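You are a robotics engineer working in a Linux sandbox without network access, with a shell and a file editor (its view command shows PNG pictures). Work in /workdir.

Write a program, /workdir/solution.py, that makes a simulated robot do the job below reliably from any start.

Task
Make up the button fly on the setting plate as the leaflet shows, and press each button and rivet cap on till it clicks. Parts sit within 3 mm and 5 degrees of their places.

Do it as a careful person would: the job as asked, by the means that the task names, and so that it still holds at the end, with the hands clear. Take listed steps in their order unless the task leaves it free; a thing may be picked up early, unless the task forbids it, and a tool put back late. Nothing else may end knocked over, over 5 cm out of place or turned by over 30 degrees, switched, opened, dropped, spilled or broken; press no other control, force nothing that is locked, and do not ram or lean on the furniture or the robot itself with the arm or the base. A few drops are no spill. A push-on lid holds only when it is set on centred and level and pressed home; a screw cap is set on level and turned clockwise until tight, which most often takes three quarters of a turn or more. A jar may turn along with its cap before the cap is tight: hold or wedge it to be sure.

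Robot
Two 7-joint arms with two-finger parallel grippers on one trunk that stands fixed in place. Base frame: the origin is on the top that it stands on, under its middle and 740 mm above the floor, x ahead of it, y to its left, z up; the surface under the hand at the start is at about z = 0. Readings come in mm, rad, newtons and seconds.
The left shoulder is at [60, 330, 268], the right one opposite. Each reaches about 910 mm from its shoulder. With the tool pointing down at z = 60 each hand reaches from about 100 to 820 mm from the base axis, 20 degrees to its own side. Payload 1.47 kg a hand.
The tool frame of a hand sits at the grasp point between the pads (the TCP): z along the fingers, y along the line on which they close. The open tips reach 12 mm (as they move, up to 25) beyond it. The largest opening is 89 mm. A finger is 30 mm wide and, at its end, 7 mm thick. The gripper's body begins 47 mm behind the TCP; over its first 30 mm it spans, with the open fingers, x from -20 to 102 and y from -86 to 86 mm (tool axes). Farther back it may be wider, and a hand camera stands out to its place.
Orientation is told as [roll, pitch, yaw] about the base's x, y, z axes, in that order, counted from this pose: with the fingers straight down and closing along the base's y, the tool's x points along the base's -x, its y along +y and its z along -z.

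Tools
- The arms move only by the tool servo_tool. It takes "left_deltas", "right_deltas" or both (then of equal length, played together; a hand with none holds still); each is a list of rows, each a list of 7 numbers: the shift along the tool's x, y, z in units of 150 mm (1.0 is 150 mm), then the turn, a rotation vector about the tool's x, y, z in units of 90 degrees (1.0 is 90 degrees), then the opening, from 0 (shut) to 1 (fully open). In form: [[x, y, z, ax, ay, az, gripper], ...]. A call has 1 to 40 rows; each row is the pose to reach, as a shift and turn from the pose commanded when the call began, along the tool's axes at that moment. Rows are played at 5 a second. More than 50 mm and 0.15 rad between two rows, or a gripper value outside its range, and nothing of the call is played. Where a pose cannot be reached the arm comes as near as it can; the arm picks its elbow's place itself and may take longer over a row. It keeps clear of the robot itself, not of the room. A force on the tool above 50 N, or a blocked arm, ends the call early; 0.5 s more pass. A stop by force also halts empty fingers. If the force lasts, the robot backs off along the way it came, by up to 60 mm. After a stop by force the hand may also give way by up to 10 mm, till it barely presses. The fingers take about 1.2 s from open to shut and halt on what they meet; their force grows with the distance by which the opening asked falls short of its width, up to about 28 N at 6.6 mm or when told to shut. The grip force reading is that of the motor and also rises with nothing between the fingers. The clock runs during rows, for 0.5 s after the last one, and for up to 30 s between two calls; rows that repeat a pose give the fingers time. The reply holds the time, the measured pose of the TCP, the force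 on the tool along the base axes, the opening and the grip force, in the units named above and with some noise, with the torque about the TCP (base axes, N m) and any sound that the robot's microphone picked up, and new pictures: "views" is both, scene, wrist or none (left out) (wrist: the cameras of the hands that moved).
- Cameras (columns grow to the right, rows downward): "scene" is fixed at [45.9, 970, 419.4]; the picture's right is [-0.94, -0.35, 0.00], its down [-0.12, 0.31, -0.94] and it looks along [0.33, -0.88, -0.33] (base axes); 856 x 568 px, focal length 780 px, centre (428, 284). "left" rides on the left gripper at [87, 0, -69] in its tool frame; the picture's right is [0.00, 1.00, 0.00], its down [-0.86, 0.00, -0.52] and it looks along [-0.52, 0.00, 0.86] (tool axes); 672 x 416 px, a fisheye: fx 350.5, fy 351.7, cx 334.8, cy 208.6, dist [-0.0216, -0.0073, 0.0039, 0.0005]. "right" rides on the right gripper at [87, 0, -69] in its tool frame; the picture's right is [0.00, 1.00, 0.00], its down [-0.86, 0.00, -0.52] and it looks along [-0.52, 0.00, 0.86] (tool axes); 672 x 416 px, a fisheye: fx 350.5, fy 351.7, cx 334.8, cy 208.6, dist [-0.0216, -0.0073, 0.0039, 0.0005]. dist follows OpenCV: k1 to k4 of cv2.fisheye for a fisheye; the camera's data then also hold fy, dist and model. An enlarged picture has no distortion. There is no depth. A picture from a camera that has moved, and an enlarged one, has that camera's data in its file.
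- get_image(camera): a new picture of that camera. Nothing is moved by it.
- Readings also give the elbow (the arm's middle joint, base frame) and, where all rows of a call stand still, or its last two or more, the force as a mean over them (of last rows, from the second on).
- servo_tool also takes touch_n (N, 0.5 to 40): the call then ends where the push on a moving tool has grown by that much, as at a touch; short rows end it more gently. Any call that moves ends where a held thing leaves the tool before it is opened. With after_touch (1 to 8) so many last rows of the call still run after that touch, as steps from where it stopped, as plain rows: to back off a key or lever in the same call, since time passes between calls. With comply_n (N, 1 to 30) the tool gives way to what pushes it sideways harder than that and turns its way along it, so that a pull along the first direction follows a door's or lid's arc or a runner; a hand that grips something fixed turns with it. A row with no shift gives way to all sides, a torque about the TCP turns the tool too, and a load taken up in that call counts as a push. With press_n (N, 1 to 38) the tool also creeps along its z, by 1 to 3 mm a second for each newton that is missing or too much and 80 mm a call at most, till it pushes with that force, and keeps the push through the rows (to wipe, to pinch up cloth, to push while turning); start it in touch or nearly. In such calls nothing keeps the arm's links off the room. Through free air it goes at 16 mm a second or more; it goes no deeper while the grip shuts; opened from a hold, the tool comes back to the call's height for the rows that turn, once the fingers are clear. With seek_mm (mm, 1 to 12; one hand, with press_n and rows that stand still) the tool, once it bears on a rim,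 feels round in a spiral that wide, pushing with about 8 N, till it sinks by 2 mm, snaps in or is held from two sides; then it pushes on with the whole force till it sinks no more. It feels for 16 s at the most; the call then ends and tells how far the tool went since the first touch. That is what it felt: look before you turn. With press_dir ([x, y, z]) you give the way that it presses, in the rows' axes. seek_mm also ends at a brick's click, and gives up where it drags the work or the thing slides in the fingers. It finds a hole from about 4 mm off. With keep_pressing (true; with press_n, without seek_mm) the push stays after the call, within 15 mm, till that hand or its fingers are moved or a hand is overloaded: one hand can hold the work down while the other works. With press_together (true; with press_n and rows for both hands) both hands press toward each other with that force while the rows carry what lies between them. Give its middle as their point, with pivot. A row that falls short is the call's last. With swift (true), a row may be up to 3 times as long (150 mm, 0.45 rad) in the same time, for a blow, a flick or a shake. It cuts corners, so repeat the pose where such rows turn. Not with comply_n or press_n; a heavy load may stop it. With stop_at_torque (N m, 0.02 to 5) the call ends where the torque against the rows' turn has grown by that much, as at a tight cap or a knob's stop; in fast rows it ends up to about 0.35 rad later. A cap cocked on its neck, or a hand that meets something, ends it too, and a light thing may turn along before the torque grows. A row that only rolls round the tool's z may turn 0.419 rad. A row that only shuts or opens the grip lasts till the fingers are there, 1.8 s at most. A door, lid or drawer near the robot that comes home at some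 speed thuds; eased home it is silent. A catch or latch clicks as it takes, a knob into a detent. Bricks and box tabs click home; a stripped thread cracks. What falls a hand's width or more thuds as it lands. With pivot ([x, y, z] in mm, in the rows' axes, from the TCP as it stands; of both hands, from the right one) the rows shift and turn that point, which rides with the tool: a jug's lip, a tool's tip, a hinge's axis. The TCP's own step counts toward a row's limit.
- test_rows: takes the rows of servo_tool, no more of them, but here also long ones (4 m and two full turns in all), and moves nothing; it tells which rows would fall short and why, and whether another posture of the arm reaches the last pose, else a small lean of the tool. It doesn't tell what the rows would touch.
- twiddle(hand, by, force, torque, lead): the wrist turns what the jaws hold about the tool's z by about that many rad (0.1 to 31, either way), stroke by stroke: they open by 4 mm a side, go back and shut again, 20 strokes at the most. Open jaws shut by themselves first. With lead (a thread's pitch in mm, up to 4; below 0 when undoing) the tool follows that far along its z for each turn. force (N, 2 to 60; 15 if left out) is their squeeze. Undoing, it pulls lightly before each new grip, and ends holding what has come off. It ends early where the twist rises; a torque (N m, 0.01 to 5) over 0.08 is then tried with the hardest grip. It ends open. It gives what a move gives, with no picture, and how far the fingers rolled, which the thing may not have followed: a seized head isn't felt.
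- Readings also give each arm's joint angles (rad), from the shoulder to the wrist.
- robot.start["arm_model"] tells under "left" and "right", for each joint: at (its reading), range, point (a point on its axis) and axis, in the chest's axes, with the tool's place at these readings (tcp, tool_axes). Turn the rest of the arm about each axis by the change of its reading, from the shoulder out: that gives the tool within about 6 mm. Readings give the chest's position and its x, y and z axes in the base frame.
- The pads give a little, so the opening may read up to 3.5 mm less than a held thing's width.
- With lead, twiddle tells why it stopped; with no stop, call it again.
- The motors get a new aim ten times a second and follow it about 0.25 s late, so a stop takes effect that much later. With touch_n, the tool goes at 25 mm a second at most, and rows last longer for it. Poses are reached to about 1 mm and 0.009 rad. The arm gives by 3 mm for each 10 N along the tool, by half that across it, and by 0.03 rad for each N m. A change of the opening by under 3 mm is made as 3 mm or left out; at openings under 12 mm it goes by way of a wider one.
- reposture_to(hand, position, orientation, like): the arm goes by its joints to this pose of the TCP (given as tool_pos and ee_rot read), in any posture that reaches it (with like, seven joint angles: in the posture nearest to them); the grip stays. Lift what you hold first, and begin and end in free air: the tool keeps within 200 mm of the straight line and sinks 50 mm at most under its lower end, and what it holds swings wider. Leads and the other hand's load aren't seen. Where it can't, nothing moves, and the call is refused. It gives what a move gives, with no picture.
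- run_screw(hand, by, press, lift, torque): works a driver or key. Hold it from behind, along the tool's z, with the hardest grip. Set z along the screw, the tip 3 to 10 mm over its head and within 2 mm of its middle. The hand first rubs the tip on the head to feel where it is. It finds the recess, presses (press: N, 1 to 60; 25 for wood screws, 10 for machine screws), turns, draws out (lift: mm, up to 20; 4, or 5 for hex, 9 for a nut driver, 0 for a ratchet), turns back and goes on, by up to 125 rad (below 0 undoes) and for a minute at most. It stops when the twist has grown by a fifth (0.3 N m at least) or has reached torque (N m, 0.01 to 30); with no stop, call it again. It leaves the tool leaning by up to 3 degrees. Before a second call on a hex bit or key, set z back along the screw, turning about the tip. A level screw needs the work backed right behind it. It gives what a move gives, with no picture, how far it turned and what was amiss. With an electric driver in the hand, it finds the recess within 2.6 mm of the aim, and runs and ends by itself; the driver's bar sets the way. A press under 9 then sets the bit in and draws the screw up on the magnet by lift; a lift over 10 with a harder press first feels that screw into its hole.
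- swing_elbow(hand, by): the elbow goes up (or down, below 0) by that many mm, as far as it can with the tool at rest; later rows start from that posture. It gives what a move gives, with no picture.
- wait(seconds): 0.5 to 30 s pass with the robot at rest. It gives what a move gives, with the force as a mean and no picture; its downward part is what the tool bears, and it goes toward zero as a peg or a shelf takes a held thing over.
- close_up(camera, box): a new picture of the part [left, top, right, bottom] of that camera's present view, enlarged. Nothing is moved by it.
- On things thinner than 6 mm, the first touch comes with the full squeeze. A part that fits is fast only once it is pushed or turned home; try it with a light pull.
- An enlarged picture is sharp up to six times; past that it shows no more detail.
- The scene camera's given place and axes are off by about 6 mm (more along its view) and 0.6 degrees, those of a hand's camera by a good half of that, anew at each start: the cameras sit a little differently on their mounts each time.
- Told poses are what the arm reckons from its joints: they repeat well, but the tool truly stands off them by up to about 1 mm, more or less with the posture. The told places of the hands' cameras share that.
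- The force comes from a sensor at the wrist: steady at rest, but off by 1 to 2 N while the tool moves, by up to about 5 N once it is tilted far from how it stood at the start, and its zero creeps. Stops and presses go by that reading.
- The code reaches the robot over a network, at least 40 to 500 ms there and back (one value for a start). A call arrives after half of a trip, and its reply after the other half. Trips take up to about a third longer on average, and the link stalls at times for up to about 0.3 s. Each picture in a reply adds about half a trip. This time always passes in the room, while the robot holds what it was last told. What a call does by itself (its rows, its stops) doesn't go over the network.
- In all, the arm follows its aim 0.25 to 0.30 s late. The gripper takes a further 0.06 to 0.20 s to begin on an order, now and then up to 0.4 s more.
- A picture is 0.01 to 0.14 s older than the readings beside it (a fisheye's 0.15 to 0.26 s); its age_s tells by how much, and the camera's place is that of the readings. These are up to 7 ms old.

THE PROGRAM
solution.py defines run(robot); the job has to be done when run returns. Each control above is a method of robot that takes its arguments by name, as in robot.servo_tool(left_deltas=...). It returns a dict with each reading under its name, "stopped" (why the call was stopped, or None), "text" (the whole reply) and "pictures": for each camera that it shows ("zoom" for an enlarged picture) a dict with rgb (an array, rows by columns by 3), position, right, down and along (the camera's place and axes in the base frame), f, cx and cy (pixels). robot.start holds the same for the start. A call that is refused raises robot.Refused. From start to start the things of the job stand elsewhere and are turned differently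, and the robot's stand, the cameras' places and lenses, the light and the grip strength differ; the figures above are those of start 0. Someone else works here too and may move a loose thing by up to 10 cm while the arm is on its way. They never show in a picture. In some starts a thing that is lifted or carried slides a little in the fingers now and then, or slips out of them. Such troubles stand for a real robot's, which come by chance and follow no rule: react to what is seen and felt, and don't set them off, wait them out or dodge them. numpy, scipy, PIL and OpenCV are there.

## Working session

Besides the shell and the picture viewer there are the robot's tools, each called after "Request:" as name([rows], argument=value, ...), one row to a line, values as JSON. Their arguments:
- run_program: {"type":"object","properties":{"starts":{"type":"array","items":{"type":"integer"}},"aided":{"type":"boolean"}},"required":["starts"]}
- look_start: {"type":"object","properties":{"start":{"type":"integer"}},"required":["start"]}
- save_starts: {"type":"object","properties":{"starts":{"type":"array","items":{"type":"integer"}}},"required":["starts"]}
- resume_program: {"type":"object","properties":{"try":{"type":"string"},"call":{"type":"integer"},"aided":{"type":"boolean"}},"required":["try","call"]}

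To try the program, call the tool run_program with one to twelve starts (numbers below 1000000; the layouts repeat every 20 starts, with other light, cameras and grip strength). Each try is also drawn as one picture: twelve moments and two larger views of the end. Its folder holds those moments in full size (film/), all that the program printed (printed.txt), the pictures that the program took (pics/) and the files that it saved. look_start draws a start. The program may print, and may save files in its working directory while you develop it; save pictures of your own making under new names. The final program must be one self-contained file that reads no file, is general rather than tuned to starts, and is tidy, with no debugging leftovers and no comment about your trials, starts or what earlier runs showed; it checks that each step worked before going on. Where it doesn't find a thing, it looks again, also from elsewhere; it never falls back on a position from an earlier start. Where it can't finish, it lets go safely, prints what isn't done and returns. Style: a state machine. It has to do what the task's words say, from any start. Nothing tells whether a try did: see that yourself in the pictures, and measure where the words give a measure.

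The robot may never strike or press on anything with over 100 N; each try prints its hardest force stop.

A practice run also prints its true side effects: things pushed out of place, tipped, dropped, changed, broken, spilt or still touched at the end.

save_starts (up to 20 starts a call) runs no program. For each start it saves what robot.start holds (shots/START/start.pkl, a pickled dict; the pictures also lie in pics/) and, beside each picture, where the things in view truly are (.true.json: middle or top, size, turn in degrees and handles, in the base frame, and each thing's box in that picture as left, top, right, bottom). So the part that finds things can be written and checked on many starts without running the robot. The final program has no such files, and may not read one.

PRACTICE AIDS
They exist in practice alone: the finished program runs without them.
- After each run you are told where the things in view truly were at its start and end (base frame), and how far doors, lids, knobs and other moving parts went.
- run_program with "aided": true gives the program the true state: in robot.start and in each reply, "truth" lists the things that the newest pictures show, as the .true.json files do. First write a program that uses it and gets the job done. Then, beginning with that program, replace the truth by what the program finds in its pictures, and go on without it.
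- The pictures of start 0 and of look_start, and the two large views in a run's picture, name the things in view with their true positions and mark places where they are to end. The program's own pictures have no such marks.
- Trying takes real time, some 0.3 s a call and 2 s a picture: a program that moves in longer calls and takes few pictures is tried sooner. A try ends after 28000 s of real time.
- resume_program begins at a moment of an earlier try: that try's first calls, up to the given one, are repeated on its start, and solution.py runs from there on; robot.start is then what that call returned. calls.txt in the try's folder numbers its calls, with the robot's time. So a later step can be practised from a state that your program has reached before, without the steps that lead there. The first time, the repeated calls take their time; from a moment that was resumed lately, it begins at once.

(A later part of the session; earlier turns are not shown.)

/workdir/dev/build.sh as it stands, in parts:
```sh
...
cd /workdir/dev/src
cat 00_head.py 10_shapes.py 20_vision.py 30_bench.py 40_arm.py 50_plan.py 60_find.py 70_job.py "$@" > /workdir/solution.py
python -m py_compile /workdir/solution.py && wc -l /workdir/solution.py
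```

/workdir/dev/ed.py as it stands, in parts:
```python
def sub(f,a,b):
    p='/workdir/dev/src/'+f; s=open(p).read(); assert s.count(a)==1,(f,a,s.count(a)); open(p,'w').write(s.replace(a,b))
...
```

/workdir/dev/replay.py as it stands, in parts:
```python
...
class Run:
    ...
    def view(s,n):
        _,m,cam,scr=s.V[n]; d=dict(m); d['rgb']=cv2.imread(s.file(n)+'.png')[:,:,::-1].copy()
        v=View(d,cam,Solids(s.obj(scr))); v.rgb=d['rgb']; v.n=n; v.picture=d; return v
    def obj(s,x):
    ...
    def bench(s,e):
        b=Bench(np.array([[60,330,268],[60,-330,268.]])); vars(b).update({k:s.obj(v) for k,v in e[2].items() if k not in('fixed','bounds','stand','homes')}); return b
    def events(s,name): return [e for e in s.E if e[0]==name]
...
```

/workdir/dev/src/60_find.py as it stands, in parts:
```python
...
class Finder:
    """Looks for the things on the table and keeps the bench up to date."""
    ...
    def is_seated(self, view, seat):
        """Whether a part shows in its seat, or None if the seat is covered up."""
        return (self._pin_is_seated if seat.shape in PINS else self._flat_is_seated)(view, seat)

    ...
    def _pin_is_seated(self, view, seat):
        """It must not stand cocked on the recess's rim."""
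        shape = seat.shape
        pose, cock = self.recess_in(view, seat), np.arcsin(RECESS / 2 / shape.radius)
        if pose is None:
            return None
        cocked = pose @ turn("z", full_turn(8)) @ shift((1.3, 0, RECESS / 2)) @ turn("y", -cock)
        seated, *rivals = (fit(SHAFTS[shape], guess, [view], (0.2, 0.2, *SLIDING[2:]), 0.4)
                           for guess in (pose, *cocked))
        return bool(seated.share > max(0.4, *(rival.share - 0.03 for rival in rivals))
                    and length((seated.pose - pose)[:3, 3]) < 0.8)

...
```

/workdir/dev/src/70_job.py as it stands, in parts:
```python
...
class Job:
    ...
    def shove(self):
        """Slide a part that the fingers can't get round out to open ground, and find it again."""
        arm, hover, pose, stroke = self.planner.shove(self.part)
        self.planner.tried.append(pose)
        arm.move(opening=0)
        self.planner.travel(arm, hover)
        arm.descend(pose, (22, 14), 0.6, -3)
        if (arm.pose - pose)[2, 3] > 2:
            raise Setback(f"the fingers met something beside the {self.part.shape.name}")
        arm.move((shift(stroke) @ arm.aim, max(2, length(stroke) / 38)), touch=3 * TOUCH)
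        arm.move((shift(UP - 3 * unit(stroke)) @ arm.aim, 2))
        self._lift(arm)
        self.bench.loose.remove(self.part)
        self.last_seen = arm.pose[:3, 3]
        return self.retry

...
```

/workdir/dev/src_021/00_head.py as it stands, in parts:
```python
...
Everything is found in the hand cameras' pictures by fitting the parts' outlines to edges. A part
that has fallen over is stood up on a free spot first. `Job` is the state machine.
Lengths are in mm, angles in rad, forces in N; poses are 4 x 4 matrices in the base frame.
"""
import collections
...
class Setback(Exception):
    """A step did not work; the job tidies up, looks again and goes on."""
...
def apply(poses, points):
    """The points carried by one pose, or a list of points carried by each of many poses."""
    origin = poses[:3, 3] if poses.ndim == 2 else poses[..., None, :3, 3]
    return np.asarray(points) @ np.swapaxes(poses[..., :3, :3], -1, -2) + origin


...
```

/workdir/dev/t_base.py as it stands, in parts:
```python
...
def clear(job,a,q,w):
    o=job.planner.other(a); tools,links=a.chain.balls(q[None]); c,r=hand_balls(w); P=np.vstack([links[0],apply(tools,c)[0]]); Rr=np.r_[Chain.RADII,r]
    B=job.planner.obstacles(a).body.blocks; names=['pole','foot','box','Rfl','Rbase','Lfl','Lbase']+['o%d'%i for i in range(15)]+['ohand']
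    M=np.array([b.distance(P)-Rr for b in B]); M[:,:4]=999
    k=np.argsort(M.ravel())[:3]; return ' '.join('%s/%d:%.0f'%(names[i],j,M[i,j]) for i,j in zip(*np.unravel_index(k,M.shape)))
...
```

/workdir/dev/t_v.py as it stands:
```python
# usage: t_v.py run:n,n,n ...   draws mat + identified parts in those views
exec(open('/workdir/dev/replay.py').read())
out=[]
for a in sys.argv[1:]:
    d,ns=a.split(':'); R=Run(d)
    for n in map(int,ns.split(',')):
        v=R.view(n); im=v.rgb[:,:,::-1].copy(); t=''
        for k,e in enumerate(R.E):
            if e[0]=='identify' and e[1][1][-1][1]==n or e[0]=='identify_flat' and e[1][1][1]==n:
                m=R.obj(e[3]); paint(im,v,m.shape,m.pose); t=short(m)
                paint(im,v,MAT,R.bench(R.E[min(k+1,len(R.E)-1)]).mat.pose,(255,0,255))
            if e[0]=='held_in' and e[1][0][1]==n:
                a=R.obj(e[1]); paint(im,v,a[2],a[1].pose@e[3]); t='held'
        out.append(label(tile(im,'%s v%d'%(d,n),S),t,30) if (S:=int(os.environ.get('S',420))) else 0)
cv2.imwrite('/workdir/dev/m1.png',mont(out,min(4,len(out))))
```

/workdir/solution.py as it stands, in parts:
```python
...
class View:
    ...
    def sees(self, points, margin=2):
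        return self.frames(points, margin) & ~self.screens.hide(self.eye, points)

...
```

```bash
cd /workdir; sed -n '240,332p;386,432p' runs/024_start3/log.txt | grep -v "wait\|_new_spots\|aim \|brass\|steel\|_scan" | cut -c1-165 | head -95
```

```text
 320.7 SEARCH real 635
 324.3         #160 repost left [447.6  -45.88 235.9 ] rot [0.0, 0.312, 2.353] F [0.3, 0.0, 0.1] w 0.0  q [ 0.7   0.02  0.06  2.1   0.01  0.71 -0.03] dq 0.06
 325.5      identify [[470.89 -82.25   5.  ] [v62] copper] -> rivet post[469.24 -82.53   7.  ]/0 s=0.91 e=23 (4.1s)
 325.5 CHOOSE real 654
 325.5      _best_grip [[rivet post[469.24 -82.53   7.  ]/0]] -> None (5.9s)
 325.5      _best_grip [[]] -> None (0.0s)
 325.5 STUDY real 660
 335.0         #164 repost left [469.5  -81.68 111.1 ] rot [0.0, -0.056, 0.785] F [0.3, -0.3, 0.2] w 0.0  q [ 0.82  0.49 -0.02  1.73 -0.06  0.93 -1.52] dq 0.02
 336.2      identify [[469.24 -82.53   7.  ] [v62 v63] copper [ 0. -0.  1.]] -> rivet post[469.62 -82.24   7.  ]/0 s=0.82 e=26 (6.1s)
 336.2      refit [rivet post[469.24 -82.53   7.  ]/0 v63 0.42] -> True (6.1s)
 336.2      _best_grip [[rivet post[469.62 -82.24   7.  ]/0]] -> None (7.4s)
 336.2 SHOVE real 685
 336.2   SETBACK shove there is no way to take the rivet post or to slide it
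 336.2 RECOVER real 718
 363.9 INSPECT real 748
 366.1         #169 repost left [273.9   96.72 146.9 ] rot [-0.002, -0.019, 1.569] F [0.3, -0.3, 0.3] w 0.0  q [ 0.83 -0.41  0.01  2.68 -0.02  0.88 -0.73] dq 0.01
 367.3      recess_in [v65 seat] -> [270.44 179.66  19.  ] z[-0.  0.  1.] (2.7s)
 367.3      is_seated [v65 seat] -> False (2.9s)
 371.7         #174 repost left [269.6  179.02 129.6 ] rot [0.0, -0.054, 2.62] F [-0.1, -0.4, 0.3] w 0.0  q [ 0.6  -0.58  0.02  2.85  0.02  0.93  0.08] dq 0.02
 372.8      recess_in [v67 seat] -> [270.27 179.31  19.  ] z[-0. -0.  1.] (1.4s)
 372.8      is_seated [v67 seat] -> False (1.6s)
 372.8      recess_in [v66 seat] -> [228.29 179.64  19.  ] z[ 0. -0.  1.] (0.9s)
 372.8      is_seated [v66 seat] -> False (1.1s)
 377.2         #177 repost left [220.3  181.12 144.  ] rot [0.002, -0.204, 2.878] F [0.1, -0.4, 0.0] w 0.0  q [ 0.65 -0.66  0.02  2.83  0.1   1.15  0.35] dq 0.02
 378.4      recess_in [v68 seat] -> [228.3 179.3  19. ] z[ 0. -0.  1.] (1.4s)
 378.4      is_seated [v68 seat] -> False (1.6s)
 378.4 SEARCH real 777
 381.3         #180 repost left [295.9  171.42 236.7 ] rot [0.0, 0.07, 2.876] F [-0.1, -0.2, 0.0] w 0.0  q [ 0.6  -0.73  0.    2.65 -0.02  1.16  0.35] dq 0.01
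 388.4         #186 repost left [192.3  176.32 225.  ] rot [0.002, 0.07, 2.616] F [0.2, -0.6, 0.0] w 0.0  q [ 0.86 -1.12  0.02  2.85 -0.01  1.35  0.35] dq 0.03
 396.0         #192 repost left [413.5  142.32 224.8 ] rot [0.0, 0.073, -2.621] F [0.4, -0.3, 0.0] w 0.0  q [ 0.51 -0.26  0.01  2.33 -0.07  1.03  1.07] dq 0.01
 397.2      identify [[469.08 -77.76   5.  ] [v78] copper] -> rivet post[469.41 -82.29   7.  ]/0 s=0.75 e=16 (1.5s)
 397.2 CHOOSE real 826
 397.2      _best_grip [[rivet post[270.55 179.24  26.  ]/0]] -> grip(left rivet post[270.55 179.24  26.  ]/0 direct=True w=3 cost=4.5 lean=0 inhand=[ 9.    0.   28.
 397.2 APPROACH real 827
 402.5         #196 repost left [265.6  171.92  74.6 ] rot [0.002, 0.0, -2.102] F [0.2, -0.3, -0.1] w 0.0  q [ 0.65 -0.45 -0.    2.97 -0.    0.62  1.7 ] dq 0.01
 404.1         #197 servo_ left [266.2  171.22  75.1 ] rot [-0.002, -0.002, -2.099] F [0.0, -0.6, 0.0] w 14.0 
 404.1      identify [[270.55 179.24  26.  ] [v79] copper [-0. -0.  1.]] -> rivet post[271.11 179.34  28.  ]/0 s=0.58 e=24 (1.0s)
 404.1      refit [rivet post[270.55 179.24  26.  ]/0 v79] -> True (1.0s)
 404.1      _best_grip [[rivet post[271.11 179.34  28.  ]/0]] -> grip(left rivet post[271.11 179.34  28.  ]/0 direct=True w=3 cost=2.8 lean=0 inhand=[ 9.    0.   28.
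 404.1 PICK real 836
 408.6         #199 servo_ left [266.6  171.82  49.7 ] rot [-0.002, -0.002, -2.099] F [0.0, -0.2, 0.0] w 14.0 
 410.1         #200 servo_ left [266.6  171.82  49.7 ] rot [-0.002, -0.002, -2.099] F [0.0, -0.3, 0.1] w 2.8 
 411.9         #201 servo_ left [266.5  171.72  78.8 ] rot [-0.002, -0.002, -2.099] F [0.1, -0.3, 0.1] w 2.8 
 411.9 CARRY real 845
 413.0         #202 repost left [266.5  171.72  78.5 ] rot [-0.002, -0.002, -2.099] F [0.2, -0.2, 0.2] w 2.8  q [ 0.65 -0.46  0.    2.96  0.01  0.64  1.69] dq 0.01
 413.0 ALIGN real 847
 414.6         #203 servo_ left [266.4  171.82  69.6 ] rot [-0.002, -0.002, -2.099] F [0.0, -0.4, 0.2] w 2.8 
 414.6      recess_in [v80 seat] -> [270.52 179.    19.  ] z[0. 0. 1.] (1.2s)
 414.6 LOWER real 852
 417.8         #205 servo_ left [266.   171.82  59.1 ] rot [-0.002, -0.002, -2.099] F [0.0, -0.2, 0.0] w 2.8 
 418.9         #206 servo_ left [266.1  170.92  55.7 ] rot [0.006, 0.004, -2.099] F [-0.1, -0.5, 0.6] w 2.8 
 420.5         #207 servo_ left [266.3  171.72  51.2 ] rot [-0.002, -0.002, -2.1] F [-0.3, 0.1, 0.6] w 2.8 stopped in row 2 (left hand): the force on the tool change
 420.5 ALIGN real 861
 422.3         #208 servo_ left [265.7  171.12  69.8 ] rot [-0.002, -0.002, -2.1] F [0.0, -0.6, 0.2] w 2.8 
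 422.3      recess_in [v81 seat] -> [270.24 179.11  19.  ] z[-0.  0.  1.] (1.2s)
 422.3 LOWER real 867
 425.2         #210 servo_ left [265.8  172.22  58.8 ] rot [-0.002, -0.002, -2.1] F [0.4, -0.4, 0.3] w 2.8 
 462.8 LOWER real 950
 465.7         #238 servo_ left [265.2  171.72  59.3 ] rot [0.0, -0.002, -2.1] F [0.3, -0.2, 0.0] w 2.8 
 466.9         #239 servo_ left [265.3  172.42  54.5 ] rot [0.0, -0.002, -2.1] F [0.5, -0.4, 0.5] w 2.8 
 468.4         #240 servo_ left [265.4  171.22  51.5 ] rot [-0.003, 0.007, -2.1] F [0.3, 0.0, 0.3] w 2.8 stopped in row 2 (left hand): the force on the tool changed 
 468.4   SETBACK lower the rivet post stops 3.8 mm above its seat
 468.4 RECOVER real 957
 472.5         #243 servo_ left [264.6  171.72  78.5 ] rot [-0.002, 0.005, -2.099] F [0.4, 0.0, -0.2] w 2.8 
 472.5 SET_DOWN real 963
 474.4         #244 repost left [383.8  162.02  78.7 ] rot [0.002, 0.035, -2.353] F [0.3, -0.1, 0.1] w 2.8  q [ 0.53 -0.08 -0.04  2.63 -0.07  0.59  1.33] dq 0.04
 478.0         #245 servo_ left [384.   161.52  39.3 ] rot [0.002, 0.035, -2.353] F [0.4, -0.1, 0.7] w 2.8 stopped in row 15 (left hand): the force on the tool chang
 479.3         #246 servo_ left [384.   161.52  39.2 ] rot [0.002, 0.035, -2.353] F [0.4, 0.1, 0.3] w 14.0 
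 481.3         #247 servo_ left [383.5  161.82  75.9 ] rot [0.004, 0.035, -2.355] F [0.1, -0.2, 0.0] w 14.0 
 481.3 RETRY real 978
 481.3 INSPECT real 978
 482.8         #248 repost left [281.3  104.82 147.7 ] rot [0.004, -0.016, -2.881] F [0.0, -0.3, 0.4] w 14.0  q [ 0.75 -0.42  0.04  2.69  0.04  0.87  1.02] dq 0.04
 483.9      recess_in [v88 seat] -> [270.15 179.01  19.  ] z[-0.  0.  1.] (1.3s)
 483.9      is_seated [v88 seat] -> False (1.4s)
 487.5         #252 repost left [270.8  178.92 129.8 ] rot [-0.003, -0.053, -2.349] F [0.5, -0.2, 0.3] w 14.0  q [ 0.57 -0.62  0.01  2.88  0.08  0.89  1.32] dq 0.01
 488.7      recess_in [v89 seat] -> [270.42 178.95  19.  ] z[ 0. -0.  1.] (3.7s)
 488.7      is_seated [v89 seat] -> False (4.0s)
 488.7 SEARCH real 994
 488.7 CHOOSE real 995
 488.7      _best_grip [[rivet post[469.41 -82.29   7.  ]/0 rivet post[390.74 168.24  16.  ]/0]] -> grip(left rivet post[390.74 168.24  16.  ]/0 direct=True w=3 cost
 488.7 APPROACH real 995
 492.9         #255 repost left [382.   165.52  75.  ] rot [-0.002, 0.0, -2.798] F [0.3, 0.1, 0.0] w 14.0  q [ 0.49 -0.07 -0.02  2.63 -0.    0.59  0.82] dq 0.02
 494.1         #256 servo_ left [381.8  165.62  74.9 ] rot [0.0, 0.001, -2.796] F [0.4, -0.2, 0.1] w 14.0 
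 494.1      identify [[390.74 168.24  16.  ] [v90] copper [0. 0. 1.]] -> rivet post[390.24 167.75  16.  ]/0 s=0.81 e=23 (2.3s)
 494.1      refit [rivet post[390.74 168.24  16.  ]/0 v90] -> True (2.4s)
 494.1      _best_grip [[rivet post[390.24 167.75  16.  ]/0]] -> grip(left rivet post[390.24 167.75  16.  ]/0 direct=True w=3 cost=1.7 lean=0 inhand=[ 9.    0.   28.
 494.1 PICK real 1006
 499.3         #258 servo_ left [381.7  164.42  37.7 ] rot [0.0, 0.001, -2.796] F [0.1, 0.0, 0.2] w 14.0 
 500.9         #259 servo_ left [381.7  164.42  37.7 ] rot [0.0, 0.001, -2.796] F [0.2, -0.2, 0.4] w 2.8 
 502.9         #260 servo_ left [382.3  165.02  79.  ] rot [0.0, 0.001, -2.796] F [0.3, -0.1, 0.2] w 2.8 
 502.9 CARRY real 1016
 504.6         #261 repost left [261.9  175.12  78.9 ] rot [0.0, 0.0, -2.625] F [0.1, -0.1, 0.3] w 2.8  q [ 0.63 -0.49  0.03  2.98  0.02  0.65  1.16] dq 0.03
 504.6 ALIGN real 1018
 506.1         #262 servo_ left [262.7  174.82  69.9 ] rot [-0.002, 0.0, -2.625] F [0.3, -0.2, 0.5] w 2.8 
 506.1      recess_in [v91 seat] -> [270.49 179.1   19.  ] z[ 0. -0.  1.] (1.3s)
```

```bash
cd /workdir/dev; S=380 python t_v.py 024_start3:58,65,67,79,80,81,91,92; sed -n '332,385p;433,445p' ../runs/024_start3/log.txt | grep "stopped in\|aim.* 4[0-9]\.[0-9]*\]" | cut -c1-140
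```

```text
 429.5         #213 servo_ left [266.3  172.12  49.7 ] rot [-0.002, -0.001, -2.1] F [0.0, -0.2, 0.3] w 2.8 stopped in row 7 (left hand): the
 436.8         #218 servo_ left [265.4  170.02  51.5 ] rot [0.003, 0.002, -2.099] F [-0.1, -0.3, 0.7] w 2.8 stopped in row 2 (left hand): th
 445.2         #224 servo_ left [267.   172.62  50.4 ] rot [-0.004, -0.004, -2.1] F [0.1, -1.2, 0.1] w 2.8 stopped in row 4 (left hand): the
 453.6         #230 servo_ left [265.6  170.32  51.5 ] rot [0.0, -0.002, -2.1] F [0.3, -0.4, 0.3] w 2.8 stopped in row 3 (left hand): the fo
 461.0         #235 servo_ left [266.8  170.42  51.6 ] rot [0.002, -0.002, -2.1] F [0.3, -0.1, 0.8] w 2.8 stopped in row 2 (left hand): the 
 514.5         #267 servo_ left [262.7  174.52  47.7 ] rot [-0.002, 0.0, -2.625] F [0.2, 0.1, 0.8] w 2.8 stopped in row 12 (left hand): the 
```

View /workdir/dev/m1.png

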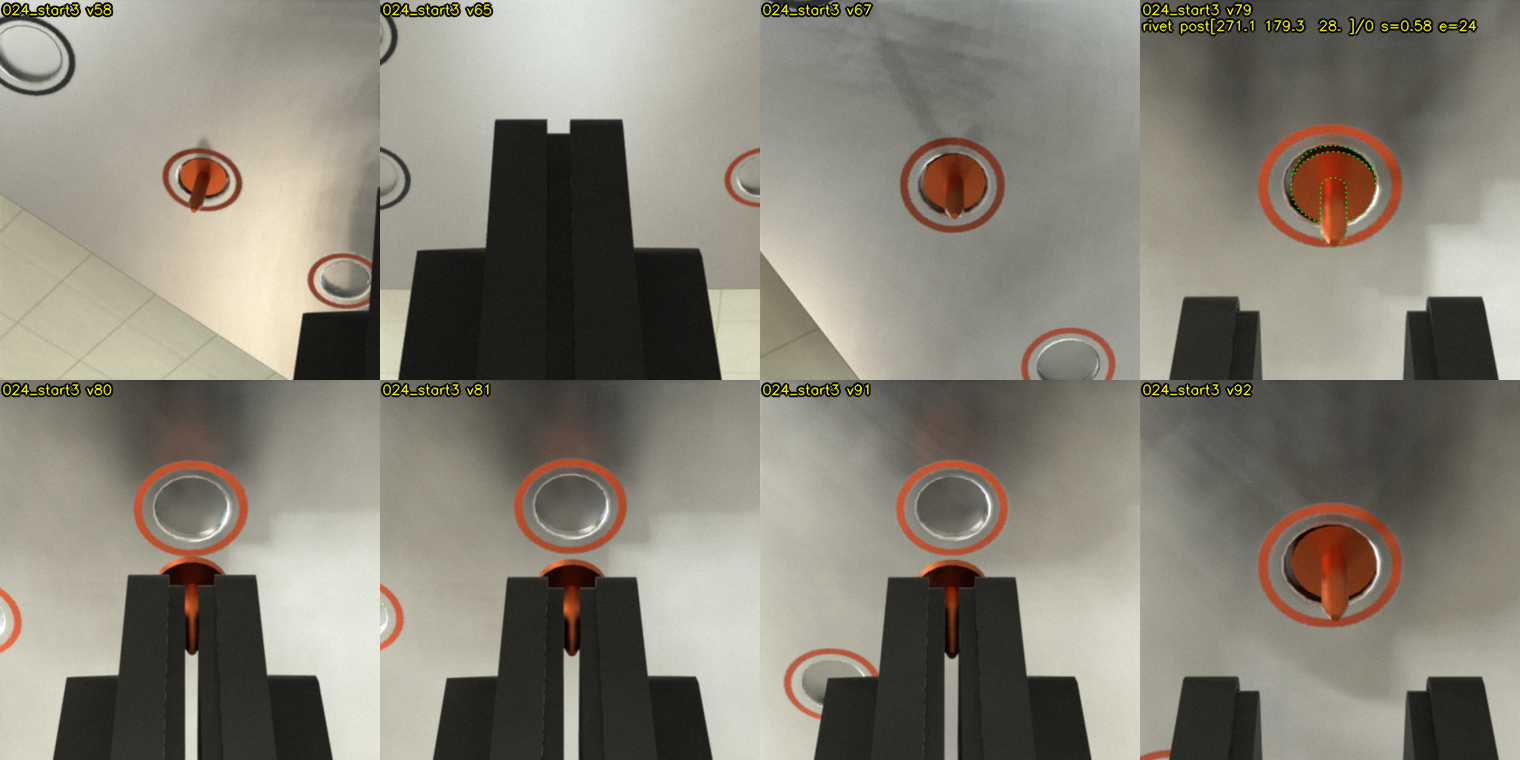

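```bash
cd /workdir/dev; cat > e22.py <<'E'
from ed import *
sub('70_job.py','''        if (arm.pose - pose)[2, 3] > 2:
            raise Setback(f"the fingers met something beside the {self.part''','''        if (arm.pose - pose)[2, 3] > 4:
            raise Setback(f"the fingers met something beside the {self.part''')
sub('60_find.py','''        if pose is None:
            return None
        cocked''','''        if pose is None or not view.sees(apply(pose, shape.middle)):
            return None
        cocked''')
sub('00_head.py','''A part
that has fallen over is stood up on a free spot first. `Job` is the state machine.
''','''A part
that has fallen over is stood up on a free spot first, and one that is hemmed in is slid clear.
`Job` is the state machine.
''')
E
python e22.py; cat > t_seat2.py <<'E'
exec(open('/workdir/dev/replay.py').read())
import collections
for d in sys.argv[1:]:
    R=Run(d); C=collections.Counter()
    for e in R.events('is_seated')[:40]:
        v,s=R.obj(e[1]); C[(e[3],Finder(R.bench(e),None).is_seated(v,s))]+=1
    print(d,dict(C))
E
(timeout 400 python t_seat2.py 023_start6 > o1.txt 2>&1 &); timeout 400 python t_seat2.py 024_start3; sleep 15; cat o1.txt; ./build.sh; rm -rf src_025; cp -r src src_025; cd ..; awk 'length>100{print FNR}' solution.py; python -m pyflakes solution.py 2>&1 | head; grep -n -i "truth\|open(\|pickle\|debug\|trial\|INJECT" solution.py; python - <<'E'
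import re,collections
s=open('/workdir/solution.py').read()
names=set(re.findall(r'def (\w+)',s))|set(re.findall(r'^([A-Z_]+) =',s,re.M))
print('unused:',[n for n in names if len(re.findall(r'\b'+n+r'\b',s))<2])
E
```

```text
024_start3 {(False, False): 16, (True, True): 9, (False, None): 4}
023_start6 {(False, False): 19, (True, True): 19, (False, None): 1}
2159 /workdir/solution.py
python3.13: No module named pyflakes
unused: []
```

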